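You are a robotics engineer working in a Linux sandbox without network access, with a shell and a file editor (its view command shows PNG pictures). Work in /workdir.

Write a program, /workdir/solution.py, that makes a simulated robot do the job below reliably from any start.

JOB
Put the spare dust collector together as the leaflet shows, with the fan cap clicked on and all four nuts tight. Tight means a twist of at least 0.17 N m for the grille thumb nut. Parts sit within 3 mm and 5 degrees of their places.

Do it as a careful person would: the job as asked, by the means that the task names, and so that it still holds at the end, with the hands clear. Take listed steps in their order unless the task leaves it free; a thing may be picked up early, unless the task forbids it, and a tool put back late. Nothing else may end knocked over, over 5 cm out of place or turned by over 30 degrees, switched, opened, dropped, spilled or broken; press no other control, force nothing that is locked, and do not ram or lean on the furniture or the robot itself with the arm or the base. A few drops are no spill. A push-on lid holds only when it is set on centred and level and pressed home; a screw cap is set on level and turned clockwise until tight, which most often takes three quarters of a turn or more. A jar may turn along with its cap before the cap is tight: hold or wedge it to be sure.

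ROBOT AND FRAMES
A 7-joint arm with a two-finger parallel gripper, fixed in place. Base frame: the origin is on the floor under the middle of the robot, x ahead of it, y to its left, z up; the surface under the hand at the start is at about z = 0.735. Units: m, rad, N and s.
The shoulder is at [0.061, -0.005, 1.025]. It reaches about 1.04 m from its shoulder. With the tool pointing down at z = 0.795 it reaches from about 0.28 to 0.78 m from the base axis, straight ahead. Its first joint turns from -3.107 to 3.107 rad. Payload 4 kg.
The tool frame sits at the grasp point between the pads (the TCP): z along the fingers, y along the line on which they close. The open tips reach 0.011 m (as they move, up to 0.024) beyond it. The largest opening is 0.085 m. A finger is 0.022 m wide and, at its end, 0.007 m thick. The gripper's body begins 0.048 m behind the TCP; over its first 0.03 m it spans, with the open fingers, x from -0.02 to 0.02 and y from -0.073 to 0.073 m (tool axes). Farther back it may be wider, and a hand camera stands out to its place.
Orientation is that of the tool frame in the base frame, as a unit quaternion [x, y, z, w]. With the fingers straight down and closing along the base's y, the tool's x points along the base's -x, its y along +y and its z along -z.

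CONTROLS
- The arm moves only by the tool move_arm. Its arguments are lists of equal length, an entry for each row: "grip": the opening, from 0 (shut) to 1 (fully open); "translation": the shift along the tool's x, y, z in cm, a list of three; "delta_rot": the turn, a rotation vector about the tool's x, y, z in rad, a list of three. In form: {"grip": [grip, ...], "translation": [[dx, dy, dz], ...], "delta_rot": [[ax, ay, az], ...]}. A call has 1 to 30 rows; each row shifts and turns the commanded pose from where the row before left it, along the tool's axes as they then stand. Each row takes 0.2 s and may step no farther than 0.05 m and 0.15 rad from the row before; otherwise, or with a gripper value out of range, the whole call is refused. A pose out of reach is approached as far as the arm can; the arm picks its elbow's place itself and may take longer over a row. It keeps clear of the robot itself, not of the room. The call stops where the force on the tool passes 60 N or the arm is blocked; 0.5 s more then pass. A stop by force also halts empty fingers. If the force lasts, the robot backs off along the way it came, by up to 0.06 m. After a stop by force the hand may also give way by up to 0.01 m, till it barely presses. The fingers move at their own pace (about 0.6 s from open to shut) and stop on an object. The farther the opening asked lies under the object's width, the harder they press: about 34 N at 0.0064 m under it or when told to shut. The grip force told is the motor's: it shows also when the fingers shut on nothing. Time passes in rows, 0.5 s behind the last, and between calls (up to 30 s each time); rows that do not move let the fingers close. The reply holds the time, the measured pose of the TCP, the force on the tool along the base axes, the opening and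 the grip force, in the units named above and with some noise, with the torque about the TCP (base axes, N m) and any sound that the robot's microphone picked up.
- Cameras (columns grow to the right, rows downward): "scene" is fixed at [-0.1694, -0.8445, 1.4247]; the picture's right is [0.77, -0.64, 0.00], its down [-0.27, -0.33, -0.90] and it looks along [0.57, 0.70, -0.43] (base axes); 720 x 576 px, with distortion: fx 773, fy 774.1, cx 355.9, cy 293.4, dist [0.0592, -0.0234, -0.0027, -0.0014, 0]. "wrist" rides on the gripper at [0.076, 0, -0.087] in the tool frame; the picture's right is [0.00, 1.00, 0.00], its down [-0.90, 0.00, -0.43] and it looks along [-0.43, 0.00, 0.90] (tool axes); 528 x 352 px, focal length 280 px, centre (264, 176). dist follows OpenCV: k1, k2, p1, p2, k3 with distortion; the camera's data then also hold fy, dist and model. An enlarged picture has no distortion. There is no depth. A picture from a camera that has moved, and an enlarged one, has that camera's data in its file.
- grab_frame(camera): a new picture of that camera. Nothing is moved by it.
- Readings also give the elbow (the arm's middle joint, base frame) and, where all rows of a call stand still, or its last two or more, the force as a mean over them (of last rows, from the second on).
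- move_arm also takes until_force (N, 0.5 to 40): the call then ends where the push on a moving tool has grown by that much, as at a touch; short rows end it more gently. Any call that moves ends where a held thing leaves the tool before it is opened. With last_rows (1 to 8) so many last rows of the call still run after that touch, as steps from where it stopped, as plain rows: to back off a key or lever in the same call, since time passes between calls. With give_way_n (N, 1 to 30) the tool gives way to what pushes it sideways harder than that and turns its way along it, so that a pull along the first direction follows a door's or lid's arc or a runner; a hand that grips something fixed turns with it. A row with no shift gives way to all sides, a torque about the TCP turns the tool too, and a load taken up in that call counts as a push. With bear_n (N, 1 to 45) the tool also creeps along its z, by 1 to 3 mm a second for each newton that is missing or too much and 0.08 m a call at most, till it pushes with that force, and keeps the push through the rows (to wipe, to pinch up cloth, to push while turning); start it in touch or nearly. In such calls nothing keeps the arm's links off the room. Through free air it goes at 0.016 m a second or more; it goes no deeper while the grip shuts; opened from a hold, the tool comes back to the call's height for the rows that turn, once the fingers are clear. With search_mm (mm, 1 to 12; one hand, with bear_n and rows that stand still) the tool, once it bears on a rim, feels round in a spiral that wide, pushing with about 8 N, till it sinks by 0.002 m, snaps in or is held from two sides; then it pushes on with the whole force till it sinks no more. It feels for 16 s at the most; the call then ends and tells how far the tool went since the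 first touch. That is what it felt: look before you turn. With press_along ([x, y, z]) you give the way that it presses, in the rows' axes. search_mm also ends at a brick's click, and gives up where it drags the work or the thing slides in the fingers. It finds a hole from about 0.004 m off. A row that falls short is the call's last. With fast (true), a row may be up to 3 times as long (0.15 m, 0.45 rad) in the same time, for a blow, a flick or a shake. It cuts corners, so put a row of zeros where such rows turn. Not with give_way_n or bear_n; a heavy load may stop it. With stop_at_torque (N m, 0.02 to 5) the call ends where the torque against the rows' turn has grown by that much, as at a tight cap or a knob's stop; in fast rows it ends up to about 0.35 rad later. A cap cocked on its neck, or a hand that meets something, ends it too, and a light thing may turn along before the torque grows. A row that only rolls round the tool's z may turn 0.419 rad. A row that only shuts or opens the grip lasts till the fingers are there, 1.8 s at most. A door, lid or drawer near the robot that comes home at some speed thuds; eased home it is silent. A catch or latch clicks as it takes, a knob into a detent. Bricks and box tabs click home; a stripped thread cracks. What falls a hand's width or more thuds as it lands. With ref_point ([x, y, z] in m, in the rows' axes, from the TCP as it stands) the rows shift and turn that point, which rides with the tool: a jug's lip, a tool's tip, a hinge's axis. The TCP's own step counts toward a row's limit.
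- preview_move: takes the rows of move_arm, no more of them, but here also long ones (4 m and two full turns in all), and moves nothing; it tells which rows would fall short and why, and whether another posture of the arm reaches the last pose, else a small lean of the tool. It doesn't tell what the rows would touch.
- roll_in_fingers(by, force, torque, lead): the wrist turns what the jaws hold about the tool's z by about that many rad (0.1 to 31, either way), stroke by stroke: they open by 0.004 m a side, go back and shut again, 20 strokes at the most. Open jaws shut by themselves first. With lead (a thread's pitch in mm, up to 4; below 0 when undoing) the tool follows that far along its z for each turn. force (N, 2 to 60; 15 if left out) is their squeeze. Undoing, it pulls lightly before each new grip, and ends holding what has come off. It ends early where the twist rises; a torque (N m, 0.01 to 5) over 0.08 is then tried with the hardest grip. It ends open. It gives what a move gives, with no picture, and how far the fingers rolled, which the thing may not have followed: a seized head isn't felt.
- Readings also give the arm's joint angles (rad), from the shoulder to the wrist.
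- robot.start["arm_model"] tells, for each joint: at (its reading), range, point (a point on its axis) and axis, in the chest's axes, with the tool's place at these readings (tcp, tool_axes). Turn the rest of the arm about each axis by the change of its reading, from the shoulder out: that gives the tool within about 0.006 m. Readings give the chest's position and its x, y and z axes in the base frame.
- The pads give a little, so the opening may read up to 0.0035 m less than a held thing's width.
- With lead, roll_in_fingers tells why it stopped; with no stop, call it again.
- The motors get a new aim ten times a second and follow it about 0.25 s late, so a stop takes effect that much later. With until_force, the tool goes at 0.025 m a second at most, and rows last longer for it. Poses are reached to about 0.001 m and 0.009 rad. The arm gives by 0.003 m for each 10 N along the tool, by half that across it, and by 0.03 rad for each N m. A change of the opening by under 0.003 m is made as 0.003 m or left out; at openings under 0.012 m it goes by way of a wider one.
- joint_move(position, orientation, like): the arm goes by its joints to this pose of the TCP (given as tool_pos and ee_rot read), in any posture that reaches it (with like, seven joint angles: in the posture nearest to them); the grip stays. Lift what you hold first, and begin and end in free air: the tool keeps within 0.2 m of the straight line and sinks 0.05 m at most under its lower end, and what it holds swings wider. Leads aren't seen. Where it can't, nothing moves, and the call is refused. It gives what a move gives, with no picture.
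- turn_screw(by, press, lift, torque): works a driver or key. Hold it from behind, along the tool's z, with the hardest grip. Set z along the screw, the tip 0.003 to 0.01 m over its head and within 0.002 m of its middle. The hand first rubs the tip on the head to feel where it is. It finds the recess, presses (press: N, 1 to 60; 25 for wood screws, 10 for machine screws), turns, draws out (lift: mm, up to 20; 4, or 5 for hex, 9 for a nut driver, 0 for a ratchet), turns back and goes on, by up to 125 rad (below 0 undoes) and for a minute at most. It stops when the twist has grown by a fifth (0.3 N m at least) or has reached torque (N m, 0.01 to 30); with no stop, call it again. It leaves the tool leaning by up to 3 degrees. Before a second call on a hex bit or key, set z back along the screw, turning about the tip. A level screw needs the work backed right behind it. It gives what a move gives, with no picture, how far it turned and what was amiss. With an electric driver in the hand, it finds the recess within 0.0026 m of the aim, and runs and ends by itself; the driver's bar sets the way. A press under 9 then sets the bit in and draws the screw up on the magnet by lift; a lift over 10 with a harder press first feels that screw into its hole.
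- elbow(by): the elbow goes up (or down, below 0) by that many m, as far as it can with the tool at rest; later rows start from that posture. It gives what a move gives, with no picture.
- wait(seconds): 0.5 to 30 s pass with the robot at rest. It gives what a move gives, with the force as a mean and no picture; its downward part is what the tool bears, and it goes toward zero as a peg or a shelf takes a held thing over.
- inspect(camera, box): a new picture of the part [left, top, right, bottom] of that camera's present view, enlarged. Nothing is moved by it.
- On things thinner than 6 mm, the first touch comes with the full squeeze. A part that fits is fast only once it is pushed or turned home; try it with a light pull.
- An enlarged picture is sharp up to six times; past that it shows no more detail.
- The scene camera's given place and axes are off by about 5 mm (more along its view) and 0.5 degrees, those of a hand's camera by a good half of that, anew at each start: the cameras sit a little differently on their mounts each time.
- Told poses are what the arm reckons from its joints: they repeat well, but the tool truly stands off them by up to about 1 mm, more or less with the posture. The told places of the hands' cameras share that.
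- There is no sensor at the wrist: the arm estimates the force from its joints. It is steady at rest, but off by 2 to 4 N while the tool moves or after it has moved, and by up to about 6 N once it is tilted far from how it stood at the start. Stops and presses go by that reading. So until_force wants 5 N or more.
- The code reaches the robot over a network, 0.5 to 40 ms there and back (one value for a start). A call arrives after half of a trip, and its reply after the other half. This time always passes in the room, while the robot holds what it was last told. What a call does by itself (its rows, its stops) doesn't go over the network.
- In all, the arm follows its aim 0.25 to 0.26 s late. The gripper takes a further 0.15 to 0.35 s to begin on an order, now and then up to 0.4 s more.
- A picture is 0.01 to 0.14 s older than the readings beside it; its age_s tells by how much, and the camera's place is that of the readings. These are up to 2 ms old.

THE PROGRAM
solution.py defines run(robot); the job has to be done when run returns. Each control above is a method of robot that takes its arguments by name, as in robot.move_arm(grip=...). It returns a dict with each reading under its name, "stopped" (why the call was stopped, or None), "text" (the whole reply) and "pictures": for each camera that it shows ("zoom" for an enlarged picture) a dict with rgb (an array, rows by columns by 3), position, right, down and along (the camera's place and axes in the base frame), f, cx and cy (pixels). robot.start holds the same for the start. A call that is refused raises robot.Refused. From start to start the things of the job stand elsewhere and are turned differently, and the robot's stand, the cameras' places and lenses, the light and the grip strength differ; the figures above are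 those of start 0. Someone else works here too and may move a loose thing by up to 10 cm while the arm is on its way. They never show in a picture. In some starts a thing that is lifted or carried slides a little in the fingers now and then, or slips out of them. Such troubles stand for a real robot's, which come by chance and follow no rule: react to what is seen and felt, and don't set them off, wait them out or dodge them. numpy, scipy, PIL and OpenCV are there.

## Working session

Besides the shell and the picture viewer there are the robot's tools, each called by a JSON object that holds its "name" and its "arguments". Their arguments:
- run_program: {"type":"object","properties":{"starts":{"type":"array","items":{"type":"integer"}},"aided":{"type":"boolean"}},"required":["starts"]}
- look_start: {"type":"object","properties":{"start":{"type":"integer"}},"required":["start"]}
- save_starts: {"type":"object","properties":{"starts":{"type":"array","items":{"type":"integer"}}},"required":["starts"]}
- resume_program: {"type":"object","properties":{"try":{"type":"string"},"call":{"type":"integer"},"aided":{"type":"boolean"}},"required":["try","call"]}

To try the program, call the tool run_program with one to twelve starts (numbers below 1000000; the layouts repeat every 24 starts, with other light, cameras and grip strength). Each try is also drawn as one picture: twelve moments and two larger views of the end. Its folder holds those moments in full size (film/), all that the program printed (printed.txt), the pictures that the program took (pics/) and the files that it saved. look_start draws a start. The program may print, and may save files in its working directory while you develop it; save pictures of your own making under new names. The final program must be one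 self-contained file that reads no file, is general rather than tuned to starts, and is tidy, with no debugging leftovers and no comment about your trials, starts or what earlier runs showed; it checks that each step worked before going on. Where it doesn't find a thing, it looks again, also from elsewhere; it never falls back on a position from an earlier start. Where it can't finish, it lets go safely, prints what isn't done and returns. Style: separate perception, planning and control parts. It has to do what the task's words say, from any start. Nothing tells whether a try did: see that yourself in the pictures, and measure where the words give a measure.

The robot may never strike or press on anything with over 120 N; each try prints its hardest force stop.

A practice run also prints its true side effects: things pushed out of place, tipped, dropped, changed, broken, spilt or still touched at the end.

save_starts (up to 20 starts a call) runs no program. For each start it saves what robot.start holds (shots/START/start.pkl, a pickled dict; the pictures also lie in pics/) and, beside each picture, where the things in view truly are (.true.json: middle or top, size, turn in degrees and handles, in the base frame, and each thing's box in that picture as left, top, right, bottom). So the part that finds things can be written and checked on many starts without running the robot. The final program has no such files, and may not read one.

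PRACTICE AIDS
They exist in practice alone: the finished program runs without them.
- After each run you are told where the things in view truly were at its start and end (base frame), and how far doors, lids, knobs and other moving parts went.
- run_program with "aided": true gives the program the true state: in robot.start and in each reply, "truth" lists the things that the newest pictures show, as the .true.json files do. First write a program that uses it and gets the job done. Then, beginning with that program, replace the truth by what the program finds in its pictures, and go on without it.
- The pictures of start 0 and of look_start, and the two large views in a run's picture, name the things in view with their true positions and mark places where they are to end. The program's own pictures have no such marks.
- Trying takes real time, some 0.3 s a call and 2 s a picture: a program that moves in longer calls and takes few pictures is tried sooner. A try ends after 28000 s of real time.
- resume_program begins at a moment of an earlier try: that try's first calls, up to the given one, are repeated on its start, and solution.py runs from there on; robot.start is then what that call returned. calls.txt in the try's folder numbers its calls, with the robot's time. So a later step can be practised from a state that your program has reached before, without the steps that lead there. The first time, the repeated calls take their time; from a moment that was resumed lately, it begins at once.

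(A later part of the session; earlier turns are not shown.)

```bash
cd /workdir && cat src/p_job.py src/l_observer.py
```

```text
# =============================================================================
# The job
# =============================================================================

TRIES = 8


class Failure(Exception):
    """The job cannot be taken any further."""


class Seat:
    """Where the leaflet puts a part: at a point of its base part (sizes in mm).

    Counted from there, the part is brought to the height `rise`, first meets the assembly at
    `entry` and is let go at `short`.
    """

    def __init__(self, kind, base, at, rise, entry, short=0.0):
        self.kind, self.base, self.at = kind, base, Pose(np.array(at) * MM)
        self.rise, self.entry, self.short = rise * MM, entry * MM, short * MM
        self.part, self.tried, self.done = None, False, False


def leaflet():
    return [Seat(MOTOR, HOUSING, (0, 0, 11.5), 30, 6),
            Seat(FAN, MOTOR, (0, 0, 20), 40, 23),
            Seat(CAP, MOTOR, (0, 0, 37), 25, 6, 2),
            *[Seat(SLEEVE, HOUSING, (x, y, 11.5), 100, 87.5, 15.5) for x, y in STUDS],
            Seat(FRAME, HOUSING, (0, 0, 61.5), 50, 37.5),
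            *[Seat(FILTER, FRAME, (x, 0, 5), 45, 5) for x in (-36, 36)],
            Seat(GRILLE, FRAME, (0, 0, 23), 27, 14.5),
            *[Seat(NUT, GRILLE, (x, y, 3), 24, 11.5, 6.3) for x, y in STUDS],
            Seat(REST, GRILLE, (0, 62, 3), 25, 10.7)]


class Job:
    """Takes the leaflet's steps in their order and tries a step anew after a setback."""

    def __init__(self, robot):
        self.scene = Scene()
        self.arm = Arm(robot, self.scene)
        self.reach, self.start = self.arm.reach, self.arm.pose.p
        self.observer = Observer(self.arm, self.scene)
        self.hand = Hand(self.arm, self.scene, self.observer)
        self.seats = leaflet()
        self.part, self.astray = None, False

    def do(self):
        self.arm.unwind()
        self.attempt(self.find_housing)
        self.attempt(self.find_parts)
        self.attempt(self.bring_housing_near)
        for seat in self.seats:
            self.attempt(self.install, seat)

    def attempt(self, step, *arguments):
        for left in reversed(range(TRIES)):
            try:
                self.recover()
                step(*arguments)
                self.part, self.astray = None, False
                return
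            except Setback as setback:
                if not left:
                    raise Failure(str(setback)) from setback

    def recover(self):
        """After a setback, free the hand and find the assembly and the part that it was working on."""
        part = self.part
        if part is None:
            return
        self.hand.put_back()
        self.hand.rise(max(0.0, TRAVEL_HEIGHT + 30 * MM - self.arm.pose.p[2]))
        if self.astray:
            self.arm.set_opening(50 * MM)
            self.observer.seek_assembly()
            self.astray = False
        if not part.fitted and part in self.scene.parts:
            self.find_again(part)
        self.part = None

    def find_again(self, part):
        """Forget how a loose part lies and look for it anew."""
        self.scene.parts.remove(part)
        self.arm.set_opening(50 * MM)
        if not self.observer.trace(part.kind, part.middle):
            self.observer.survey([part.kind], part.middle)

    def fitted(self, kind):
        return self.scene.of_kind(kind, True)[0]

    def place_of(self, seat):
        return self.fitted(seat.base).pose @ seat.at

    def find_housing(self):
        self.scene.parts = []
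        if not self.observer.survey([HOUSING], self.reach.point(0.15, 0.57, TABLE)):
            raise Failure("the housing was not found")
        housing = self.scene.parts[0]
        self.observer.study(housing)
        housing.fitted = True
        self.observer.find_stand(housing)

    def find_parts(self):
        self.scene.ground = Ground()
        self.observer.survey(KINDS)
        self.scene.ground.known = [self.start, *(part.middle for part in self.scene.parts)]

    def bring_housing_near(self):
        """Slide the housing toward the base if a nut could not be turned where it stands."""
        housing = self.fitted(HOUSING)
        if studs_in_reach(self.reach, housing.pose):
            return
        self.part, self.astray = housing, True
        places = nearer_places(self.scene, self.reach, housing)[:3]
        moves = level_moves(HOUSING, rough=True)
        transfers = (plan_transfer(self.scene, self.reach, housing, moves, [place], 0.0) for place in places)
        transfer = next(filter(None, transfers), None)
        if transfer is None:
            raise Failure("the housing cannot be brought within reach")
        self.hand.take(housing, transfer.grasp)
        self.arm.follow([self.hand.tool_for(transfer.place)], 4 * MM, 0.03, until_force=20)
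        self.hand.sync(self.arm.pose)
        housing.pose = Pose.flat(*housing.pose.p[:2], TABLE, housing.pose.yaw)
        self.hand.let_go()
        self.observer.seek_assembly()
        if not studs_in_reach(self.reach, housing.pose):
            raise Setback("the housing is still too far off")

    def choose(self, seat):
        """The loose part to take for a seat and how, after righting it or bringing it nearer if need be."""
        kind, moves = seat.kind, level_moves(seat.kind)
        for _ in range(8):
            if not self.scene.of_kind(kind, False) and not self.observer.survey([kind], self.start):
                raise Failure(f"no {kind.name} was found")
            parts = self.scene.of_kind(kind, False)
            fallen = [part for part in parts if part.fallen]
            if fallen and self.fetch(fallen):
                continue
            places, rise = kind.alike(self.place_of(seat).raised(seat.short), 12), seat.rise - seat.short
            plans = [(part, plan_transfer(self.scene, self.reach, part, moves, places, rise))
                     for part in parts if not part.fallen]
            plans = [plan for plan in plans if plan[1] is not None]
            if plans:
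                return min(plans, key=lambda plan: plan[1].cost)
            if not self.fetch(parts):
                break
        raise Failure(f"the {kind.name} cannot be taken")

    def fetch(self, parts):
        """Set one of the parts down on a free spot, as upright as can be. Returns whether one was in reach."""
        for part in parts:
            if not free_spots(self.scene, self.reach, part):
                self.observer.map_ground(survey_points(self.scene, self.reach, (0.42, 0.6), 1.0, 0.22))
            places = [Pose.flat(*spot, k * math.pi / 6)
                      for spot in free_spots(self.scene, self.reach, part) for k in range(12)]
            moves = righting_moves(part) if part.fallen else level_moves(part.kind, rough=True)
            transfer = plan_transfer(self.scene, self.reach, part, moves, places, 60 * MM)
            if transfer is not None:
                break
        else:
            return False
        self.part, fallen = part, part.fallen
        self.hand.take(part, transfer.grasp)
        self.hand.lift()
        self.hand.carry(transfer.place.raised(30 * MM))
        self.hand.check_held()
        self.hand.move(transfer.place.raised(15 * MM))
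        self.hand.lower(transfer.place, [0.0, 4 * MM])
        self.hand.let_go(2 * part.kind.radius if part.fallen else 0.0)
        if fallen:
            self.find_again(part)
        else:
            part.pose = Pose.flat(*part.pose.p[:2], TABLE + 2 * MM, part.pose.yaw)
        self.part = None
        return True

    def measure_seat(self, seat):
        """Measure the assembly from over a seat, looking past a wide part on both sides."""
        base, part = self.fitted(seat.base), self.hand.held
        if part is None or part.kind.radius < 80 * MM:
            return self.observer.follow_assembly(base)
        seen, middle = False, part.pose
        for side in (-1, 1):
            self.hand.move(middle.shifted(side * 55 * MM * self.arm.aim.R[:, 1] * (1, 1, 0)))
            seen |= self.observer.follow_assembly(base, not seen)
        return seen

    def install(self, seat):
        """One step of the leaflet, taken up where an earlier try left off."""
        there = [part for part in self.scene.of_kind(seat.kind, False) if self.lies_in(seat, part.pose)]
        self.check_fitted(seat, seat.part or (there[0] if there else self.fit(seat)))
        if seat.kind is CAP:
            self.click(seat)
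        elif seat.kind is NUT:
            self.screw(seat)
        seat.done = True

    def fit(self, seat):
        """Take a loose part and set it into its seat. Returns the part."""
        part, transfer = self.choose(seat)
        self.part, doubted = part, seat.tried
        turned = self.place_of(seat).raised(seat.short).inverse() @ transfer.place

        def place(height):
            return self.place_of(seat).raised(height) @ turned

        self.hand.take(part, transfer.grasp)
        self.hand.lift()
        clear = max(seat.rise, TABLE + 111 * MM - place(0).p[2])
        self.hand.carry(place(clear))
        self.hand.check_held()
        self.astray = seat.tried = True
        if not self.measure_seat(seat) and not doubted:
            raise Setback(f"the seat of the {seat.kind.name} does not show")
        self.hand.move(place(clear))
        if clear > seat.rise + 5 * MM:
            self.hand.move(place(seat.rise))
            self.measure_seat(seat)
        self.insert(seat, place)
        self.hand.let_go()
        return part

    def insert(self, seat, place):
        """Lower the held part into its seat; where it catches, feel for the way in or look again."""
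        for _ in range(3):
            self.hand.move(place(seat.entry + 7 * MM))
            left = self.hand.lower(place(seat.short), [seat.entry - seat.short, 0.0])
            if left > 1.7 * MM and self.hand.holds():
                left = self.hand.lower(place(seat.short), [left])
            if left > 1.7 * MM and self.hand.holds():
                left = self.hand.feel_for(place(seat.short))
            if left < 2.5 * MM and self.hand.holds():
                return
            self.hand.move(self.hand.held.pose.raised(seat.rise - seat.short - left))
            self.hand.check_held()
            self.measure_seat(seat)
            self.hand.move(place(seat.rise))
        raise Setback(f"the {seat.kind.name} does not go into its seat")

    def seated(self, seat, pose):
        """The pose of a part in the seat, as it is before any pressing or screwing, nearest to this one."""
        place = self.place_of(seat).raised(seat.short if seat.kind in (CAP, NUT) else 0.0)
        if seat.kind in (FAN, CAP, SLEEVE, NUT):
            return place @ Pose(R=yawed(pose.yaw - place.yaw))
        return min(seat.kind.alike(place), key=lambda other: abs(wrap(other.yaw - pose.yaw)))

    def lies_in(self, seat, pose):
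        change = change_between(seat.kind, self.seated(seat, pose), pose)
        lowest = -4 * MM - (seat.short if seat.kind is NUT else 0.0)
        return norm(change[:2]) < 2.5 * MM and lowest < change[2] < 2.5 * MM and norm(change[3:]) < 0.05

    def check_fitted(self, seat, part):
        """Look whether the part that was let go lies in its seat."""
        self.part, self.astray = part, True
        part.fitted, seat.part = False, None
        for again in (False, True):
            if again and self.observer.look_at(part.middle, 0.18 + part.kind.radius):
                self.measure_seat(seat)
            part.pose = self.seated(seat, part.pose)
            part.covariance = spread((0.7, 0.7, 2.5), (0.7, 0.7, 2))
            found, view = self.observer.sight(part, part.covariance)
            if found.support > 0.5 and self.lies_in(seat, found.pose):
                part.covariance = spread(0.5, 0.4)
                part.fuse(found, view)
                # Later seats count from the part's axes, so these have to be the housing's.
                part.pose = min(part.kind.alike(part.pose), key=lambda pose: abs(wrap(pose.yaw - self.place_of(seat).yaw)))
                part.fitted, seat.part = True, part
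                return
        raise Setback(f"the {seat.kind.name} does not lie in its seat")

    def click(self, seat):
        """Press the cap home, unless it has clicked as it was set on."""
        if not self.arm.snapped:
            self.hand.press(seat.part.pose((0, 0, CAP.height)))
        if not self.arm.snapped:
            raise Setback("the fan cap did not click")
        seat.part.pose = self.place_of(seat)

    def screw(self, seat):
        """Run a nut down its stud and tighten it."""
        nut = seat.part
        for strokes in (8, 2, 3, 7):
            self.hand.straddle(self.place_of(seat).p)
            if not self.measure_seat(seat):
                raise Setback("the grille does not show")
            self.hand.run_down(self.place_of(seat).p, strokes)
            self.measure_seat(seat)
            nut.pose = self.place_of(seat).raised(2 * MM)
            found, _ = self.observer.sight(nut, spread((0.4, 0.4, 3), (0.4, 0.4, 10)))
            down = found.support > 0.5 and found.pose.p[2] - self.place_of(seat).p[2] < 1.5 * MM
            tight = down and self.hand.tighten(self.place_of(seat).p)
            self.hand.rise(25 * MM)
            if tight:
                nut.pose = self.place_of(seat)
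                return
        raise Setback("a nut does not get tight")

    def withdraw(self):
        """Put down whatever is held and take the hand clear of the work."""
        try:
            self.hand.put_back()
            self.arm.set_opening(max(self.arm.opening, 36 * MM))
            bearing = np.clip(self.reach.bearing(self.arm.pose.p), -0.3, 0.5)
            self.arm.travel(self.reach.upright(self.reach.point(bearing, 0.45, TABLE + 0.25), 0.0))
        except Setback as setback:
            print(f"The hand could not be cleared: {setback}.")


def run(robot):
    job = Job(robot)
    try:
        job.do()
    except Failure as failure:
        print(f"Stopped because {failure}.")
    job.withdraw()
    left = [seat.kind.name for seat in job.seats if not seat.done]
    print(f"Not done: {', '.join(left)}." if left else "The dust collector is assembled.")


# Camera distance, spin, and the arcs' radii, span and spacing, for a first and a closer search.
SURVEYS = ((0.42, 1.57, (0.53, 0.80), 0.85, 0.17), (0.32, -1.57, (0.40, 0.62, 0.84), 1.15, 0.15))


class Observer:
    """Brings the hand camera to things and keeps the scene's estimates up to date."""

    def __init__(self, arm, scene):
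        self.arm, self.reach, self.scene = arm, arm.reach, scene

    def match(self, part, view, search):
        others = [(other.kind, other.pose) for other in self.scene.near(part.middle, 0.13, [part])]
        return match(part.kind, view, part.pose, search, others)

    def sight(self, part, search, margin=8 * MM):
        """Take a picture of a part from where the camera is and lay its model on it."""
        view = self.arm.picture(part.pose(part.kind.skin), margin)
        return self.match(part, view, search), view

    def look_at(self, point, distance, spins=None, look=-UP):
        if spins is None:
            spin = self.reach.lean_and_spin(self.arm.aim)[1]
            spins = sorted((0.0, -1.3, 1.3, -2.3, 2.3), key=lambda other: abs(other - spin))
        tool = viewpoint(self.scene, self.reach, point, distance, spins, look)
        if tool is not None:
            self.arm.travel(tool)
        return tool is not None

    def others(self, point, distance):
        return [(part.kind, part.pose) for part in self.scene.near(point, distance)]

    def examine(self, part):
        """Look closely, from three sides, at what may be a part. Returns the merit and the part."""
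        kind, others, views = part.kind, self.others(part.middle, 0.12), []
        way = 0.4 * yawed(self.reach.bearing(part.middle))[:, 1]
        if kind.holes and abs(part.pose.R[2, 2]) < 0.5:
            way = 0.8 * part.pose.R[:, 2] * (1, 1, 0)
        for side in (0, 1, -1):
            if self.look_at(part.middle, 0.2 + kind.radius, look=unit(side * way - UP)):
                views.append(self.arm.picture(part.pose(kind.skin), 12 * MM))
                if side == 0:
                    merit, part = agreed(kind, part.pose, spread((3, 3, 4), (4, 4, 4)), views, others)
                    if merit < 0.4 or not has_tones(kind, part.pose, views[0]):
                        return 0.0, part
        return likeliest(kind, part.pose, views, others) if views else (0.0, part)

    def adopt(self, parts):
        """Add the one of these that a close look shows best to the scene. Returns whether one is real."""
        best, least = None, 0.58
        for part in parts:
            merit, part = self.examine(part)
            if merit > least:
                best, least = part, merit
            if merit > 0.8:
                break
        if best is not None:
            self.scene.parts.append(best)
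        return best is not None

    def trace(self, kind, point):
        """Look for a part that may have fallen near a point. Returns whether it is found."""
        high = any(part.fitted for part in self.scene.near(point, 0.05))
        point = np.r_[point[:2], TABLE + (40 if high else 10) * MM]
        across = yawed(self.reach.bearing(point))[:, 1]
        views = [self.arm.picture([point], 85 * MM + kind.radius) for slant in (0.0, 0.3, -0.3)
                 if self.look_at(point, 0.3 + kind.radius, look=unit(slant * across - UP))]
        return bool(views) and self.adopt(suspects(kind, views, self.others(point, 0.17)))

    def search(self, kinds, points, distance, spins, thorough):
        """Look at the points for missing parts of these kinds. Returns whether all are found.

        A thorough search looks at all points and for upright parts; another ends at its find.
        """
        def wanted():
            return [kind for kind in self.scene.missing() if kind in kinds]

        seen = []
        for point in points:
            if wanted() and self.look_at(point, distance, spins):
                view = self.arm.picture()
                self.scene.ground.add(view)
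                seen += [one for kind in wanted() for tilt in kind.tilts[:1 if thorough else None]
                         if tilt != FLIPPED for one in sightings(kind, view, tilt)]
                while not thorough and (chosen := self.scene.pick_out(seen)):
                    seen.remove(chosen[0])
                    self.adopt(chosen[:1])
        self.scene.parts += self.scene.pick_out(seen)
        return not wanted()

    def survey(self, kinds, near=None):
        """Search the whole table, or outward from a point, and then more closely."""
        for distance, spin, *arcs in SURVEYS:
            points = survey_points(self.scene, self.reach, *arcs)
            if self.scene.ground.known:
                points = [point for point in points if self.scene.ground.spans(point, 0.12)]
            if near is not None:
                points = [np.r_[near[:2], TABLE], *sorted(points, key=lambda point: norm(point - near))]
            if self.search(kinds, points, distance, (spin, -spin), thorough=near is None):
                return True
        return False

    def map_ground(self, points):
        for point in points:
            if self.look_at(point, 0.42, (1.57, -1.57)):
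                self.scene.ground.add(self.arm.picture())

    def find_stand(self, housing):
        """Measure the leaflet's stand, which leans behind the housing, from pairs of views."""
        for offset in (0.0, 0.3, -0.3):
            views = []
            for side in (-0.05, 0.05):
                bearing = self.reach.bearing(housing.middle) + offset + side
                point = self.reach.point(bearing, self.reach.radius(housing.middle) + 0.25, TABLE + 0.13)
                if self.look_at(point, 0.44, (0.0,), unit(0.62 * yawed(bearing)[:, 0] - UP)):
                    views.append(self.arm.picture([point], 0.22))
            if len(views) == 2:
                self.scene.stand = leaflet_stand(stereo_points(*views))
                if self.scene.stand is not None:
                    return

    def study(self, housing):
        """Go round the housing to calibrate the camera and to tell the wall with the switch."""
        seen, signs = [], np.zeros(4)
        for slant in (0.55, 0.8):
            outward = [housing.pose.yaw + (k - 1) * math.pi / 2 for k in range(4)]
            sides = [wrap(angle - self.reach.bearing(housing.middle)) for angle in outward]
            spin = self.reach.lean_and_spin(self.arm.aim)[1]
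            for k in np.argsort(np.array(sides) * -math.copysign(1, spin)):
                look = -math.sin(slant) * yawed(outward[k])[:, 0] - math.cos(slant) * UP
                if self.look_at(housing.middle, 0.33, [np.clip(sides[k], -2.3, 2.3)], look):
                    found, view = self.sight(housing, spread(5, 1.5), 15 * MM)
                    found = match(HOUSING, view, found.pose, spread(2, 1))
                    if found.support > 0.6:
                        seen.append((view, found))
                        signs += [wall_sign(wall, view) for wall in HOUSING.alike(found.pose)]
            if len(seen) >= 3 and (signs.max() > 0 or (signs < 0).sum() == 3):
                self.arm.mount, pose = calibrate(housing.pose, seen)
                housing.pose = HOUSING.alike(pose)[signs.argmax()]
                return
        raise Setback("the housing does not show well enough")

    def move_assembly(self, base, before):
        """Move all that is fitted along with one of its parts."""
        motion = base.pose @ before.inverse()
        for part in self.scene.parts:
            if part.fitted and part is not base:
                part.carry(motion)

    def follow_assembly(self, base, anew=True):
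        """Measure a fitted part, and so the whole assembly. Returns whether it showed."""
        if anew:
            base.covariance = spread((3, 3, 0.5), (0.15, 0.15, 2))
        before = base.pose
        found, view = self.sight(base, spread((3, 3, 1.5), (0.5, 0.5, 2)), 5 * MM)
        if found.support < 0.55 or found.share < 0.015:
            return False
        base.fuse(found, view)
        self.move_assembly(base, before)
        return True

    def seek_assembly(self):
        """Find the assembly by its topmost wide part after it has been moved."""
        top = [part for kind in (HOUSING, FRAME, GRILLE) for part in self.scene.of_kind(kind, True)][-1]
        before = top.pose
        for spin in (1.3, -1.3, 0.0):
            if not self.look_at(top.middle, 0.4, [spin]):
                continue
            view = self.arm.picture(top.pose(top.kind.skin), 0.1)
            inside = [(part.kind, before.inverse() @ part.pose) for part in self.scene.parts
                      if part.fitted and part is not top]
            guesses = [Pose(pose.p, yawed(before.yaw + wrap(pose.yaw - before.yaw, math.pi / 2)))
                       for _, pose in proposals(top.kind, view, before.p[2], 3)]
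            found = max((match(top.kind, view, guess, spread((2, 2, 1), (0.3, 0.3, 3)),
                               [(kind, guess @ pose) for kind, pose in inside])
                         for guess in [before, *guesses]), key=lambda found: found.support)
            if found.support > 0.6 and found.share > 0.2:
                top.pose = Pose.flat(*found.pose.p[:2], before.p[2], found.pose.yaw)
                self.move_assembly(top, before)
                return
        raise Setback("the housing is not to be seen")
```

```bash
cd /workdir && cat src/m_hand.py src/k_arm.py
```

```text
STROKE_SPIN = 2.6
SIDEWAYS_STIFFNESS = 3.0 / MM


class Hand:
    """Takes parts, carries them, sets them down and turns nuts."""

    def __init__(self, arm, scene, observer):
        self.arm, self.reach, self.scene, self.observer = arm, arm.reach, scene, observer
        self.held = self.grasp = self.anchor = self.origin = None

    def sync(self, tool):
        """Move the held part along with the tool."""
        if self.held is not None:
            self.held.carry(tool @ self.anchor.inverse())
            self.anchor = tool

    def holds(self):
        """Whether something keeps the fingers from closing as far as they were told to."""
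        return self.held is not None and self.arm.squeeze > 5 and self.arm.width > self.arm.opening + 0.6 * MM

    def tool_for(self, place):
        """The tool pose that puts the held part at a place."""
        return place @ self.held.pose.inverse() @ self.anchor

    def approach(self, part, grasp):
        """Come over a part and measure it from right above."""
        tool = hovering(part.pose @ grasp.tool, grasp.opening)
        above = self.reach.drawn_in(tool.shifted(0.7 * (part.middle - tool(CAMERA.p)) * (1, 1, 0)))
        others = self.scene.near(above.p, 0.15)
        if min(self.scene.clearance(above.toward(tool, share), grasp.opening, others)
               for share in (0.0, 0.3, 0.6)) < 10 * MM:
            above = self.reach.drawn_in(above.raised(TRAVEL_HEIGHT + 25 * MM - above.p[2]))
        self.arm.travel(above)
        part.covariance = resting(part.kind, 3)
        found, view = self.observer.sight(part, part.covariance)
        if found.support < 0.6:
            raise Setback(f"the {part.kind.name} is not where it was")
        part.fuse(found, view)

    def take(self, part, grasp):
        self.arm.opening = grasp.opening
        if not part.fallen:
            self.approach(part, grasp)
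        tool = part.pose @ grasp.tool
        over = hovering(tool, grasp.opening)
        self.arm.travel(over, max(over.p[2], self.arm.aim.p[2]))
        if not self.arm.follow([tool], 5 * MM, until_force=7):
            self.scene.ground.mark(footprints(tool, grasp.opening))
            raise Setback(f"the fingers met something beside the {part.kind.name}")
        found, view = self.observer.sight(part, part.covariance + resting(part.kind, 2, 1))
        if found.support < 0.45:
            raise Setback(f"the {part.kind.name} is not between the fingers")
        part.fuse(found, view)
        self.held, self.grasp, self.anchor, self.origin = part, grasp, view.tool, tool
        miss = (part.pose @ grasp.tool).p - view.tool.p
        if norm(miss) > 1.2 * MM:
            self.origin = tool.shifted(miss)
            self.arm.follow([self.origin], 2 * MM, until_force=7)
            self.anchor = self.arm.pose
        self.arm.set_opening(grasp.grip.width - grasp.grip.squeeze)
        self.arm.snapped = False
        self.centre_held()
        if not self.holds() or self.arm.width > grasp.grip.width + 3 * MM + 10 * MM * abs(grasp.skew):
            self.let_go()
            self.scene.ground.mark(footprints(tool, grasp.opening))
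            raise Setback(f"the fingers do not close on the {part.kind.name}")

    def centre_held(self):
        """The pads have pushed the part to their middle and squared it up."""
        part, tool = self.held, self.anchor
        pinch = part.pose(self.grasp.pinch)
        across = part.pose.R @ self.grasp.square.R[:, 1]
        part.pose = part.pose.turned(turn_of(turn_between(across, tool.R[:, 1])), pinch)
        part.pose = part.pose.shifted(tool.R[:, 1] * ((tool.p - pinch) @ tool.R[:, 1]))
        loose = 1 + 20 * abs(self.grasp.skew)
        part.covariance = part.covariance + loose ** 2 * spread((0.25, 0.4, 0.25), (0.4, 0.6, 0.6), tool.R)

    def lift(self):
        self.arm.follow([self.arm.aim.raised(20 * MM)], 8 * MM)
        self.check_held()

    def check_held(self):
        """Look at the part in the fingers and take note of how it sits there."""
        part = self.held
        self.sync(self.arm.pose)
        view = self.arm.picture(part.pose(part.kind.skin), 8 * MM)
        self.sync(view.tool)
        for scale in (1, 2.5):
            slide = scale ** 2 * spread((2.5, 0.7, 3.5), (1.5, 5, 2), view.tool.R)
            found = self.observer.match(part, view, part.covariance + slide)
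            if found.support > 0.6:
                break
        if found.support < 0.45 or not self.holds():
            raise Setback(f"the {part.kind.name} has left the fingers")
        if part.surprise(found, view) > 3.5:
            part.covariance = part.covariance + slide
        part.fuse(found, view)

    def carry(self, place):
        """Bring the held part to a place, low over the other things so that a fall would be short."""
        kind = self.held.kind
        hanging = self.anchor.p[2] - self.held.pose(kind.skin)[:, 2].min()
        try:
            self.arm.travel(self.tool_for(place), HOVER_HEIGHT + 8 * MM + 0.15 * kind.radius + hanging, self.held)
        finally:
            self.sync(self.arm.pose)

    def move(self, place):
        """Bring the held part straight to a place nearby."""
        arrived = self.arm.follow([self.reach.drawn_in(self.tool_for(place))], 15 * MM, 0.08)
        self.sync(self.arm.pose)
        if not arrived:
            raise Setback(f"the {self.held.kind.name} was stopped on its way")

    def lower(self, place, marks, force=7):
        """Go down to a place, slowly past the marked heights. Returns the height that is left."""
        target = self.tool_for(place)
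        height, poses = self.arm.aim.p[2] - target.p[2], []
        while height > -1.5 * MM:
            slow = any(-4 * MM < height - mark < 7 * MM for mark in marks)
            height = max(height - (1.5 if slow else 5) * MM, -1.5 * MM)
            poses.append(target.raised(height))
        self.arm.follow(poses, until_force=force)
        self.sync(self.arm.pose)
        return self.arm.pose.p[2] - target.p[2]

    def feel_for(self, place):
        """Feel round for the seat on whose rim the held part stands. Returns the height that is left."""
        self.arm.rest(3, bear_n=8, search_mm=3, press_along=(-self.arm.aim.R[2]).tolist())
        self.sync(self.arm.pose)
        return self.held.pose.p[2] - place.p[2]

    def let_go(self, back=0.0):
        """Open the fingers and leave, first backward by so much if the part is to topple."""
        self.arm.set_opening(max(self.grasp.grip.width, self.arm.width) + 6 * MM)
        self.held = None
        if back:
            self.arm.follow([self.reach.drawn_in(self.arm.aim @ Pose((0, 0, -back)))], 10 * MM)
        self.rise(60 * MM)

    def rise(self, height):
        self.arm.follow([self.reach.drawn_in(self.arm.aim.raised(share * height))
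                         for share in (0.15, 0.35, 0.65, 1.0)])

    def put_back(self):
        """Set what the fingers may still hold down where it was taken."""
        if self.holds():
            self.carry((self.origin @ self.anchor.inverse() @ self.held.pose).raised(30 * MM))
            self.arm.follow([self.origin], 2 * MM, until_force=7)
            self.sync(self.arm.pose)
            self.let_go()
        self.held = None

    def press(self, point):
        """Push on a point with the shut fingertips, harder and harder until something snaps."""
        spin = self.reach.lean_and_spin(self.arm.aim)[1]
        tool = self.reach.upright(point + tip_reach(0) * UP, np.clip(spin, -2.3, 2.3))
        self.arm.travel(tool.raised(60 * MM), tool.p[2] + 60 * MM)
        self.arm.set_opening(0)
        self.arm.follow([tool.raised(10 * MM)])
        self.arm.rest(3)
        unloaded = self.arm.force
        self.arm.follow([tool.raised(-5 * MM)], MM, until_force=7)
        self.arm.rest(3)
        for _ in range(14):
            push = self.arm.force - unloaded
            if self.arm.snapped or self.arm.stopped or push[2] > 49:
                break
            step = np.r_[push[:2] / SIDEWAYS_STIFFNESS, -(5 if push[2] < 35 else 2.5) * MM]
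            self.arm.rows([self.arm.aim.shifted(step * share) for share in (0.5, 1, 1, 1)], free=False)
        self.arm.follow([tool.raised(15 * MM)], 10 * MM)
        self.rise(60 * MM)

    def roll(self, angle, swing=0.41):
        """Turn the tool about its own axis, clockwise from above for an angle over 0."""
        count = math.ceil(abs(angle) / swing)
        if not self.arm.rows([self.arm.aim @ Pose(R=yawed(angle * (k + 1) / count)) for k in range(count)]):
            raise Setback("the hand was stopped in its turn")

    def straddle(self, stud):
        """Come down with open fingers round the nut on a stud."""
        self.arm.opening = 36 * MM
        self.arm.travel(self.reach.drawn_in(screwing_pose(self.reach, stud, STROKE_SPIN, 25 * MM)))

    def run_down(self, stud, strokes):
        """Turn a nut with a light grip, which slips once the nut is down."""
        if not self.arm.follow([screwing_pose(self.reach, stud, STROKE_SPIN, MM)], 4 * MM, until_force=7):
            raise Setback("the fingers met something beside the nut")
        for _ in range(strokes):
            self.arm.set_opening(21.5 * MM)
            self.arm.follow([screwing_pose(self.reach, stud, STROKE_SPIN)])
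            self.roll(2 * STROKE_SPIN)
            self.arm.set_opening(32 * MM)
            self.arm.follow([screwing_pose(self.reach, stud, -STROKE_SPIN, MM)])
            self.roll(-2 * STROKE_SPIN)

    def tighten(self, stud):
        """Give a nut a last twist with the hardest grip. Returns whether that met the torque."""
        self.arm.follow([screwing_pose(self.reach, stud, STROKE_SPIN)])
        self.arm.set_opening(0)
        self.roll(0.4, 0.1)
        self.arm.set_opening(32 * MM)
        self.arm.order("roll_in_fingers", by=0.6, torque=0.24, lead=1.0)
        self.arm.opening = 36 * MM
        return "rose to the torque" in self.arm.text


# =============================================================================
# Control
# =============================================================================

class Setback(Exception):
    """A step went wrong in a way that trying it anew may mend."""


class Arm:
    """Moves the tool along poses of the base frame and keeps the latest readings."""

    def __init__(self, robot, scene):
        self.robot, self.scene = robot, scene
        self.reach = Reach(robot.start)
        self.lens = robot.start["pictures"]["wrist"]
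        self.seat, self.mount, self.pictures = CAMERA, Pose(), 0
        self.opening, self.snapped = OPENING, False
        self.read(robot.start)
        self.aim = self.pose

    def call(self, name, **arguments):
        try:
            return getattr(self.robot, name)(**arguments)
        except self.robot.Refused as refusal:
            raise Setback(f"the robot refused a call ({refusal})") from refusal

    def read(self, reply):
        self.text = reply["text"]
        self.pose = Pose(reply["tool_pos"], Rotation.from_quat(reply["ee_rot"]).as_matrix())
        self.joints, self.elbow = np.array(reply["joint angles"]), np.array(reply["elbow"])
        self.width, self.squeeze = reply["width"], reply["finger_force"]
        self.force = np.array(reply.get("mean force", reply["wrist_force"]))
        self.stopped = reply.get("stopped") or ("out of reach" if "out of reach" in self.text else "")
        self.snapped |= any(line.startswith("heard") and ("snap" in line or "click" in line)
                            for line in self.text.splitlines())

    def rows(self, poses, free=True, **options):
        """One call that runs through the poses. Returns whether it ran to its end."""
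        shifts, turns, last = [], [], self.aim
        for pose in poses:
            shifts.append((last.R.T @ (pose.p - last.p) * 100).tolist())
            turns.append(turn_of(last.R.T @ pose.R).tolist())
            last = pose
        grip = float(np.clip(self.opening / OPENING, 0, 1))
        self.read(self.call("move_arm", grip=[grip] * len(poses), translation=shifts,
                            delta_rot=turns, **options))
        if self.stopped or "bear_n" in options:
            self.aim = self.pose
        elif options or not free or last is self.aim:
            self.aim = last
        else:
            # Rows add to a commanded pose that is never told: keep the record of it from drifting.
            self.aim = last.toward(self.pose, 0.25 if norm(self.pose.p - last.p) < 1.5 * MM else 0.85)
        return not self.stopped

    def follow(self, corners, step=30 * MM, swing=0.13, **options):
        """Go through the poses in rows of at most that step and swing."""
        poses, last = [], self.aim
        for corner in corners:
            count = max(1, math.ceil(norm(corner.p - last.p) / step - 1e-6),
                        math.ceil(norm(turn_of(last.R.T @ corner.R)) / swing - 1e-6))
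            poses += [last.toward(corner, (k + 1) / count) for k in range(count)]
            last = corner
        return all(self.rows(poses[k:k + 30], **options) for k in range(0, len(poses), 30))

    def travel(self, tool, height=TRAVEL_HEIGHT + 30 * MM, load=None):
        """Go to a pose by way of a height for the TCP."""
        for _ in range(2):
            if self.joints[1] < 0 and load is None:
                self.unwind()
            if self.follow(route(self.scene, self.reach, self.aim, tool, height, load), 48 * MM, 0.148):
                return self.raise_elbow()
            if self.stopped != "out of reach":
                break
            self.unwind()
        raise Setback("the arm was stopped on its way")

    def raise_elbow(self):
        """Bring the elbow, which strays as the tool turns, back up where it is clear of the room."""
        angle, height = self.reach.swivel(self.pose, self.elbow)
        if angle > 0.55:
            self.order("elbow", by=float(np.clip(height, 0.02, 0.3)))

    def unwind(self):
        """Rise well over the table and take the plain posture, elbow up, that the plans count on."""
        if self.pose.p[2] < TABLE + 0.24:
            self.follow([self.reach.drawn_in(self.aim.raised(rise))
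                         for rise in np.linspace(0, TABLE + 0.24 - self.aim.p[2], 5)[1:]])
        for side, radius in itertools.product((0.0, 0.3, -0.3), (0.5, 0.6)):
            point = self.reach.point(self.reach.bearing(self.pose.p) + side, radius, TABLE + 0.32)
            tool = self.reach.upright(point, math.copysign(1.5, self.joints[6]))
            with contextlib.suppress(Setback):
                return self.order("joint_move", position=tool.p.tolist(), like=self.reach.joints(tool).tolist(),
                                  orientation=Rotation.from_matrix(tool.R).as_quat().tolist())
            self.raise_elbow()
        raise Setback("the arm finds no way to its working posture")

    def rest(self, rows=2, **options):
        return self.rows([self.aim] * rows, **options)

    def set_opening(self, opening):
        self.opening = min(max(opening, 0.0), OPENING)
        self.rest(1)

    def order(self, name, **arguments):
        """One of the robot's own routines, after which the tool is held where it stands."""
        self.read(self.call(name, **arguments))
        self.aim = self.pose

    def picture(self, points=None, margin=0.0):
        """An enlarged picture that holds the points, or the widest one clear of the fingers."""
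        size = np.array(self.lens["rgb"].shape[1::-1])
        middle, width = size * (0.5, 0.32), 0.636 * size[0]
        if points is not None:
            local = (self.pose @ self.seat @ self.mount).inverse()(points)
            scale = self.lens["f"] / np.maximum(local[:, 2:], 0.02)
            pixels = (self.lens["cx"], self.lens["cy"]) + scale * local[:, :2]
            low = np.clip((pixels - margin * scale).min(0), 0, size)
            high = np.clip((pixels + margin * scale).max(0), 0, size)
            middle, width = (low + high) / 2, max(((high - low) / size).max(), 1 / 6) * size[0]
        extent = size * min(6 * math.ceil(width / 6), size[0]) // size[0]
        corner = np.clip(middle - extent / 2, 0, size - extent).astype(int)
        box = np.r_[corner, corner + extent].tolist()
        picture = self.call("inspect", camera="wrist", box=box)["pictures"]["zoom"]
        self.pictures += 1
        self.seat = self.seat.toward(self.pose.inverse() @ camera_pose(picture), 1 / (self.pictures + 2))
        return View(picture, self.mount, self.width, self.seat)
```

```bash
cd /workdir && cat src/h_plan.py
```

```text
TRAVEL_HEIGHT = TABLE + 130 * MM
HOVER_HEIGHT = TABLE + 65 * MM
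BODY_SKIN = np.vstack([block.skin(12 * MM) for block in HAND_BODY])


class Scene:
    """What is known of the parts, the table and the leaflet's stand."""

    def __init__(self):
        self.parts = []
        self.stand = None
        self.ground = Ground()

    def of_kind(self, kind, fitted):
        return [part for part in self.parts if part.kind is kind and part.fitted == fitted]

    def missing(self, extra=()):
        known = [part.kind for part in (*self.parts, *extra)]
        return [kind for kind in KINDS if known.count(kind) < kind.count]

    def pick_out(self, seen):
        """The best of the sightings that fill gaps in the scene and leave room for each other."""
        chosen = []
        for one in sorted(seen, key=lambda one: (KINDS.index(one.kind), -one.merit)):
            drawn = self.stand is not None and self.stand.hides(one.middle[None], one.eye, 0.0)[0]
            if (one.kind in self.missing(chosen) and not drawn
                    and not any(one.clashes(part) for part in self.parts + chosen)):
                chosen.append(one)
        return chosen

    def stand_distance(self, points):
        return math.inf if self.stand is None else self.stand.distance(points).min()

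    def near(self, point, distance, skip=()):
        return [part for part in self.parts if part not in skip
                and norm((part.middle - point)[:2]) < distance + part.kind.radius]

    def near_hand(self, tool, skip=()):
        back = -0.08 * tool.R[:, 2]
        return self.near(tool.p + back, 0.15 + norm(back[:2]), skip)

    def clearance(self, tool, opening, parts):
        """Room between the hand and the parts; the hand's body counts as 6 mm larger."""
        fingers, local = finger_blocks(opening), tool.inverse()
        tips = tool(np.vstack([block.skin(6 * MM) for block in fingers[:4]]))
        body = tool(BODY_SKIN)
        room = min(body[:, 2].min() - TABLE - 12 * MM, self.stand_distance(tips) - 3 * MM,
                   self.stand_distance(body) - 6 * MM)
        for part in parts:
            skin = (local @ part.pose)(part.kind.skin)
            room = min(room, *(block.distance(skin).min() for block in fingers),
                       *(block.distance(skin).min() - 6 * MM for block in HAND_BODY))
            if norm((part.middle - tool.p)[:2]) < part.kind.radius + 50 * MM:
                room = min(room, part.kind.distance(part.pose.inverse()(tips)).min())
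        return room


class Grip:
    """A place where a kind of part can be pinched as it lies (sizes in mm, directions in degrees).

    `floor` is the lowest height for the fingertips, `across` lists the closing directions
    and `skews` the angles by which the pads may meet the faces when the part is far off.
    """

    def __init__(self, width, floor, across=range(0, 180, 15), at=(0, 0), squeeze=2.3, cost=0.0,
                 skews=(), tilt=UPRIGHT):
        self.width, self.floor, self.squeeze = width * MM, floor * MM, squeeze * MM
        self.across, self.skews = np.radians(across), np.radians(skews)
        self.at, self.cost, self.tilt = np.array(at) * MM, cost, tilt


# The first grip of each kind leaves the fingers room at the part's seat.
GRIPS = {
    MOTOR: [Grip(39.9, 9.5, (0, 90)),
            Grip(39.9, 11, (0,), (0, 11), tilt=ON_EDGE), Grip(39.9, 13, (0,), (0, 8), tilt=ON_SHAFT)],
    FAN: [Grip(25.8, 9.5), Grip(25.8, 14.7, tilt=FLIPPED)],
    CAP: [Grip(18.9, 2.2), Grip(18.9, 2.2, tilt=FLIPPED), Grip(18.9, 4, (0,), tilt=ON_EDGE)],
    SLEEVE: [Grip(15.9, 36), Grip(15.9, 2.5, (0,), (0, -14), tilt=ON_EDGE)],
    FRAME: [Grip(4.1, 11, (0,), squeeze=8),
            *[Grip(4.1, 11, (0,), (0, y), 8, 0.5, (4, 8)) for y in (-20, 20)],
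            *[Grip(3.1, 7, (0,), (x, y), 8, 1.2, (4, 8)) for x in (-78.4, 78.4) for y in (-35, 0, 35)],
            *[Grip(3.1, 7, (90,), (x, y), 8, 1.2, (4, 8)) for x in (-35, 0, 35) for y in (-78.4, 78.4)]],
    FILTER: [Grip(39.9, 6.5, (0,)), Grip(39.9, 2.5, (0,), cost=0.1, skews=(5, 10, 15)),
             Grip(16.7, 24, (0,), skews=(8, 15), tilt=ON_SIDE), Grip(39.9, 76, (0,), tilt=ON_EDGE),
             *[Grip(39.9, 4, (0,), (0, y), skews=(8, 15), tilt=FLIPPED) for y in (-28, 0, 28)]],
    GRILLE: [Grip(13.7, 4.5, squeeze=8)],
    NUT: [Grip(24.2, 3.5, range(15, 180, 30), squeeze=2.7), Grip(24.6, 6, (0,), squeeze=3, tilt=ON_EDGE)],
    REST: [Grip(30, 5, (90,)), Grip(30, 2.5, (90,), squeeze=4, cost=0.1, skews=(5, 10, 15, 20)),
           Grip(24, 12, (90,), skews=(10, 20), tilt=ON_EDGE), Grip(30, 62, (90,), tilt=ON_SIDE),
           *[Grip(30, 5, (90,), (x, 0), skews=(10, 20), tilt=FLIPPED) for x in (-22, 0, 22)]],
    HOUSING: [Grip(3.5, 42, (0,), (x, 0), 8) for x in (-78.2, 78.2)]
    + [Grip(3.5, 42, (90,), (0, y), 8) for y in (-78.2, 78.2)]}
PITCHES = np.radians([0, 2, 4, 6, 9, 12, 15, 18, 21, 25, 29, 33, 37, 41, 45, 50, 55, 60])


def footprints(tool, opening):
    """Points all over the two fingertips."""
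    return tool(np.array([(x * MM, side * (opening / 2 + y * MM), tip_reach(opening))
                          for side in (-1, 1) for x in range(-12, 13, 2) for y in range(0, 10, 2)]))


class Grasp:
    """A tool pose in a part's frame that pinches it at a grip.

    `square` is that pose once the pads have squared the part up, and `pinch` a point between them.
    With `aside` the part lies that far off the middle of the pads' width.
    """

    def __init__(self, kind, grip, direction, pitch, skew=0.0, aside=0.0):
        self.grip, self.pitch, self.skew = grip, pitch, skew
        self.opening = grip.width + 13 * MM + 30 * MM * math.tan(abs(skew))
        upright = yawed(direction - math.pi / 2) @ TOOL_DOWN
        rotation = upright @ turn([0, pitch, 0])
        tip = tip_reach(grip.width)
        back = -math.copysign(PAD_HALF_WIDTH, pitch)
        corner = np.r_[grip.at, grip.floor] + upright[:, 0] * (aside + back * max(0, 1 - abs(pitch) / math.radians(45)))
        tool = square = Pose(corner - rotation @ (back, 0, tip), rotation)
        if skew:
            tool = square.turned(skew * rotation[:, 0], square((0, 0, tip - 8 * MM)))
            tool = tool.raised(grip.floor - min(footprints(tool, width)[:, 2].min()
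                                                for width in (grip.width, self.opening)))
        local = kind.lying(grip.tilt).inverse()
        self.tool, self.square = local @ tool, local @ square
        self.pinch = local(np.r_[grip.at, grip.floor + 4 * MM])
        self.cost = grip.cost + (1.5 if pitch > 0 else 3.0) * abs(pitch) + 8 * abs(skew) + 40 * abs(aside)


def hovering(tool, opening):
    """The tool pose raised until its fingertips clear the loose parts."""
    lowest = tool(np.array([(x, 0, tip_reach(opening)) for x in (-PAD_HALF_WIDTH, PAD_HALF_WIDTH)]))
    return tool.raised(max(HOVER_HEIGHT - lowest[:, 2].min(), 25 * MM))


class Transfer:
    """A grasp of a part and the place to which it is to bring it."""

    def __init__(self, grasp, place, cost):
        self.grasp, self.place, self.cost = grasp, place, cost


def grasps(kind, rough):
    """All grasps of an upright part; rough ones use any grip and lean far."""
    pitches = PITCHES if rough else PITCHES[PITCHES < math.radians(26)]
    return [Grasp(kind, grip, direction, pitch, skew, aside)
            for grip in GRIPS[kind][:None if rough else 1] if grip.tilt == UPRIGHT
            for direction in np.r_[grip.across, grip.across + math.pi]
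            for pitch in np.r_[pitches, -pitches[1:]]
            for skew in ([0.0, *grip.skews, *-grip.skews] if rough else [0.0])
            for aside in ([0.0, -5.5 * MM, 5.5 * MM] if kind in (CAP, NUT) and pitch == 0 else [0.0])]


def level_moves(kind, rough=False):
    """Ways to move an upright part: a cost, a grasp and the part's pose over its new place."""
    return [(grasp.cost, grasp, Pose()) for grasp in grasps(kind, rough)]


def let_go_at(kind, grasp, lean):
    """The pose of a held part over the table when the tool leans so far to bring it toward upright."""
    along = grasp.square.R[:, 2]
    axis = unit(np.cross(along, -UP) + 1e-6 * grasp.square.R[:, 1])
    pose = Pose(R=turn_between(turn(lean * axis) @ along, -UP))
    tips = footprints(pose @ grasp.square, grasp.grip.width + 8 * MM)
    lowest = min(pose(kind.skin)[:, 2].min(), tips[:, 2].min() - 3 * MM)
    return pose.shifted(-np.r_[pose(kind.middle)[:2], lowest])


def righting_moves(part):
    """Ways to take a fallen part and let it go so that it drops upright, or else lies handier."""
    kind, moves = part.kind, []
    grips = [grip for grip in GRIPS[kind] if (part.pose @ kind.lying(grip.tilt).inverse()).tilt < 0.9]
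    for grip, pitch in itertools.product(grips, np.radians([0, 15, 30, 40, 48, 55, 62, -15, -28, -38])):
        for direction, skew in itertools.product(np.r_[grip.across, grip.across + math.pi],
                                                 [0.0, *grip.skews, *-grip.skews]):
            grasp = Grasp(kind, grip, direction, pitch, skew)
            off = math.acos(np.clip(-grasp.square.R[2, 2], -1, 1))
            for lean in {min(off, limit) for limit in (0.0, 0.6, 0.72, 0.85, 1.0, 1.12, 1.25, 1.36)}:
                pose = let_go_at(kind, grasp, lean)
                tipping = math.atan2((kind.skin[:, :2] @ -unit(pose.R[2, :2])).max(), kind.height / 2)
                if not (lean and kind is SLEEVE and pose.tilt > 0.1):
                    cost = (3 * max(0.0, pose.tilt - 0.6 * tipping) + 0.5 * (pose.tilt + pitch ** 2 + lean ** 2)
                            + 80 * (pose(kind.skin)[:, 2].min()) + 8 * abs(skew))
                    moves.append((cost, grasp, pose))
    return moves


def taking_cost(scene, part, grasp):
    """How near the hand comes to other things, and to rims, as it takes a part."""
    tool = part.pose @ grasp.tool
    others = scene.near_hand(tool, [part])
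    room = scene.clearance(tool, grasp.opening, others)
    if room < 2 * MM or scene.clearance(tool, grasp.opening, [part]) < 0.5 * MM:
        return math.inf
    room = min(room, scene.clearance(tool.raised(30 * MM), grasp.opening, others))
    if footprints(tool, grasp.grip.width)[:, 2].min() < TABLE + MM:
        return math.inf
    tips = footprints(tool, grasp.opening)
    weight = 2.0 if tips[:, 2].min() < TABLE + 12 * MM else 0.1
    return math.inf if room < 2 * MM else max(0.0, 1 - room / (12 * MM)) + weight * scene.ground.roughness(tips)


def leaving_cost(reach, tool, place):
    """The arm's strain at a place; a part that stays fallen is best laid where the hand can lean along it."""
    across = yawed(reach.bearing(tool.p))[:, 1]
    return reach.strain(tool) + 0.4 * abs(tool.R[:, 1] @ across) * (place.tilt > 1.0)


def plan_transfer(scene, reach, part, moves, places, rise):
    """The best move that brings a part to one of the places, coming down by `rise` at the end."""
    best, taking = Transfer(None, None, math.inf), {}
    for cost, grasp, attitude in sorted(moves, key=lambda move: move[0]):
        if cost + 0.05 >= best.cost:
            break
        tool = part.pose @ grasp.tool
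        if (taking.get(grasp) == math.inf or not reach.allows(tool)
                or not reach.allows(hovering(tool, grasp.opening))):
            continue
        ends = [(place @ attitude @ grasp.square, place @ attitude) for place in places]
        ends = [(leaving_cost(reach, end, place), end, place) for end, place in ends
                if reach.allows(end) and reach.allows(end.raised(rise))]
        if ends and grasp not in taking:
            taking[grasp] = reach.strain(tool) + taking_cost(scene, part, grasp)
        for leaving, end, place in sorted(ends, key=lambda end: end[0])[:8]:
            total = cost + taking[grasp] + leaving
            if total >= best.cost:
                break
            if scene.clearance(end, grasp.grip.width + 6 * MM, scene.near_hand(end, [part])) > 0.8 * MM:
                best = Transfer(grasp, place, total)
    return None if best.grasp is None else best


def free_spots(scene, reach, part):
    """A few smooth, empty places on the table, within easy reach, for a part."""
    margin, handy = (25 * MM, 0.54) if part.fallen else (8 * MM, 0.48)
    size = part.kind.radius + margin
    disc = np.array([(x, y, 0) for x in np.arange(-size, size, 3 * MM) for y in np.arange(-size, size, 3 * MM)
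                     if math.hypot(x, y) < size])
    spots, chosen = [], []
    for bearing, radius in itertools.product(np.arange(-1.2, 1.25, 0.05), np.arange(0.32, 0.63, 0.02)):
        spot = reach.point(bearing, radius, TABLE)
        room = min(norm((other.middle - spot)[:2]) - other.kind.radius - size
                   for other in scene.parts if other is not part)
        if room > 15 * MM and scene.ground.spans(spot):
            rough = scene.ground.roughness(spot + disc)
            if rough < 0.02:
                spots.append((30 * rough + 0.3 * norm(spot - part.middle) + 2 * abs(radius - handy)
                              - 3 * min(room, 0.1), spot))
    for _, spot in sorted(spots, key=lambda spot: spot[0]):
        if len(chosen) < 3 and all(norm(spot - other) > 50 * MM for other in chosen):
            chosen.append(spot)
    return chosen


def screwing_pose(reach, stud, spin, rise=0.0):
    """The upright tool pose that holds a nut down on the grille at a stud."""
    return reach.upright(np.r_[stud[:2], TABLE + 91 * MM + tip_reach(24 * MM) + rise], spin)


def studs_in_reach(reach, housing):
    return all(reach.allows(screwing_pose(reach, housing((x * MM, y * MM, 0)), 0.0, 20 * MM))
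               for x, y in STUDS)


def nearer_places(scene, reach, housing):
    """Places to which the housing can be slid so that all its nuts can be turned, best first."""
    outline = np.pad(Block.outline(np.full(2, 84 * MM), 16 * MM, 4 * MM)[0], ((0, 0), (0, 1)))
    others = scene.near(housing.middle, 0.2, [housing])
    inward, places = reach.bearing(housing.middle) + math.pi, []
    for angle, twist in itertools.product(np.arange(-0.8, 0.9, 0.2), (0.0, -0.12, 0.12, -0.24, 0.24)):
        for way in np.arange(5, 130, 3) * MM:
            place = housing.pose.shifted(way * yawed(inward + angle)[:, 0]).turned(twist * UP)
            if studs_in_reach(reach, place.shifted(-3 * MM * yawed(inward)[:, 0])):
                swept = np.vstack([housing.pose.toward(place, share)(outline) for share in (0.3, 0.65, 1)])
                blocked = sum((other.kind.distance(other.pose.inverse()(swept + 10 * MM * UP)) < 0).any()
                              for other in others)
                places.append((way + 0.03 * abs(twist) + blocked + 0.2 * scene.ground.roughness(swept), place))
                break
    return [place for _, place in sorted(places, key=lambda place: place[0])]


def viewpoint(scene, reach, point, distance, spins, look):
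    """A tool pose whose camera sees a point along `look`, leaning as far as it has to."""
    ray = CAMERA.R @ unit([0.0, -0.23, 1.0])
    options = itertools.product(np.arange(-0.48, 1.3, 0.06), range(len(spins)))
    for lean, rank in sorted(options, key=lambda option: abs(option[0]) + 0.1 * option[1]):
        upright = reach.upright(point, spins[rank]).R
        rotation = turn_between(upright @ ray, turn(reach.outward_lean(point, lean)) @ look) @ upright
        tool = Pose(point - rotation @ (distance * ray + CAMERA.p), rotation)
        if reach.allows(tool) and scene.clearance(tool, OPENING, scene.near(tool.p, 0.1)) > 15 * MM:
            return tool
    return None


def survey_points(scene, reach, radii, span, spacing):
    """Points on arcs round the base, to and fro on both sides of the housing."""
    middle = reach.bearing(scene.parts[0].middle) if scene.parts else 0.0
    return [reach.point(middle + side * (-1) ** k, radius, TABLE) for k, radius in enumerate(radii)
            for side in np.linspace(-span, span, 1 + round(2 * span * radius / spacing))]


def route(scene, reach, start, end, height, load=None):
    """Poses that rise to the height, swing round the base clear of the stand and come down again.

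    A part that is carried as the `load` is kept level, and is lifted over tall things.
    """
    level = load is not None

    def chart(tool):
        lean, spin = reach.lean_and_spin(tool)
        bearing = reach.bearing(tool.p)
        lean = yawed(-bearing - level * spin) @ lean
        return np.array([bearing, reach.radius(tool.p), tool.p[2], spin, lean[0], lean[1]])

    def pose(stage):
        bearing, radius, z, spin, *lean = stage
        point = reach.point(bearing, radius, z)
        lean = yawed(bearing + level * spin) @ np.r_[lean, 0.0]
        return reach.drawn_in(Pose(point, reach.orientation(point, lean, spin)))

    def between(a, b):
        change = b - a
        way = norm([change[0] * max(a[1], b[1]), change[1], change[2]])
        swing = abs(change[0] + change[3]) + norm(change[4:]) + abs(change[0]) * norm(a[4:])
        count = math.ceil(max(way / ((25 if level else 40) * MM), swing / 0.14) - 1e-6)
        return [a + change * (k + 1) / count for k in range(count)]

    def lack(points):
        """How much too low the points pass over tall things."""
        over = [points[np.hypot(*(points - part.middle)[:, :2].T) < part.kind.radius + 25 * MM, 2]
                for part in scene.parts if part is not load
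                and part.pose(part.kind.skin)[:, 2].max() > HOVER_HEIGHT - 7 * MM]
        return TRAVEL_HEIGHT - np.concatenate([[TRAVEL_HEIGHT], *over]).min()

    outline = np.vstack([BODY_SKIN[::3], footprints(Pose(), OPENING)[::6]])
    if level:
        outline = np.vstack([outline, (start.inverse() @ load.pose)(load.kind.skin[::3])])
    first, last = (chart(tool.raised(max(0.0, height - tool.p[2]))) for tool in (start, end))
    room = min(15 * MM, *(scene.stand_distance(pose(corner)(outline)) - MM for corner in (first, last)))
    for radius in (math.inf, 0.7, 0.6, 0.5):
        inner = [np.r_[corner[0], min(corner[1], radius), corner[2:]] for corner in (first, last)]
        swing = np.array([first, *between(first, inner[0]), *between(*inner), *between(inner[1], last)])
        if all(scene.stand_distance(pose(stage)(outline)) > room for stage in swing):
            break
    if level:
        index = np.arange(len(swing))
        lacks = np.array([lack(pose(stage)(outline)) for stage in swing])
        swing[:, 2] += (lacks - 25 * MM * np.maximum(np.abs(index[:, None] - index) - 1, 0)).max(1)
    stages = [*between(chart(start), swing[0]), *swing[1:], *between(swing[-1], chart(end))]
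    return [pose(stage) for stage in stages[:-1]] + [end]
```

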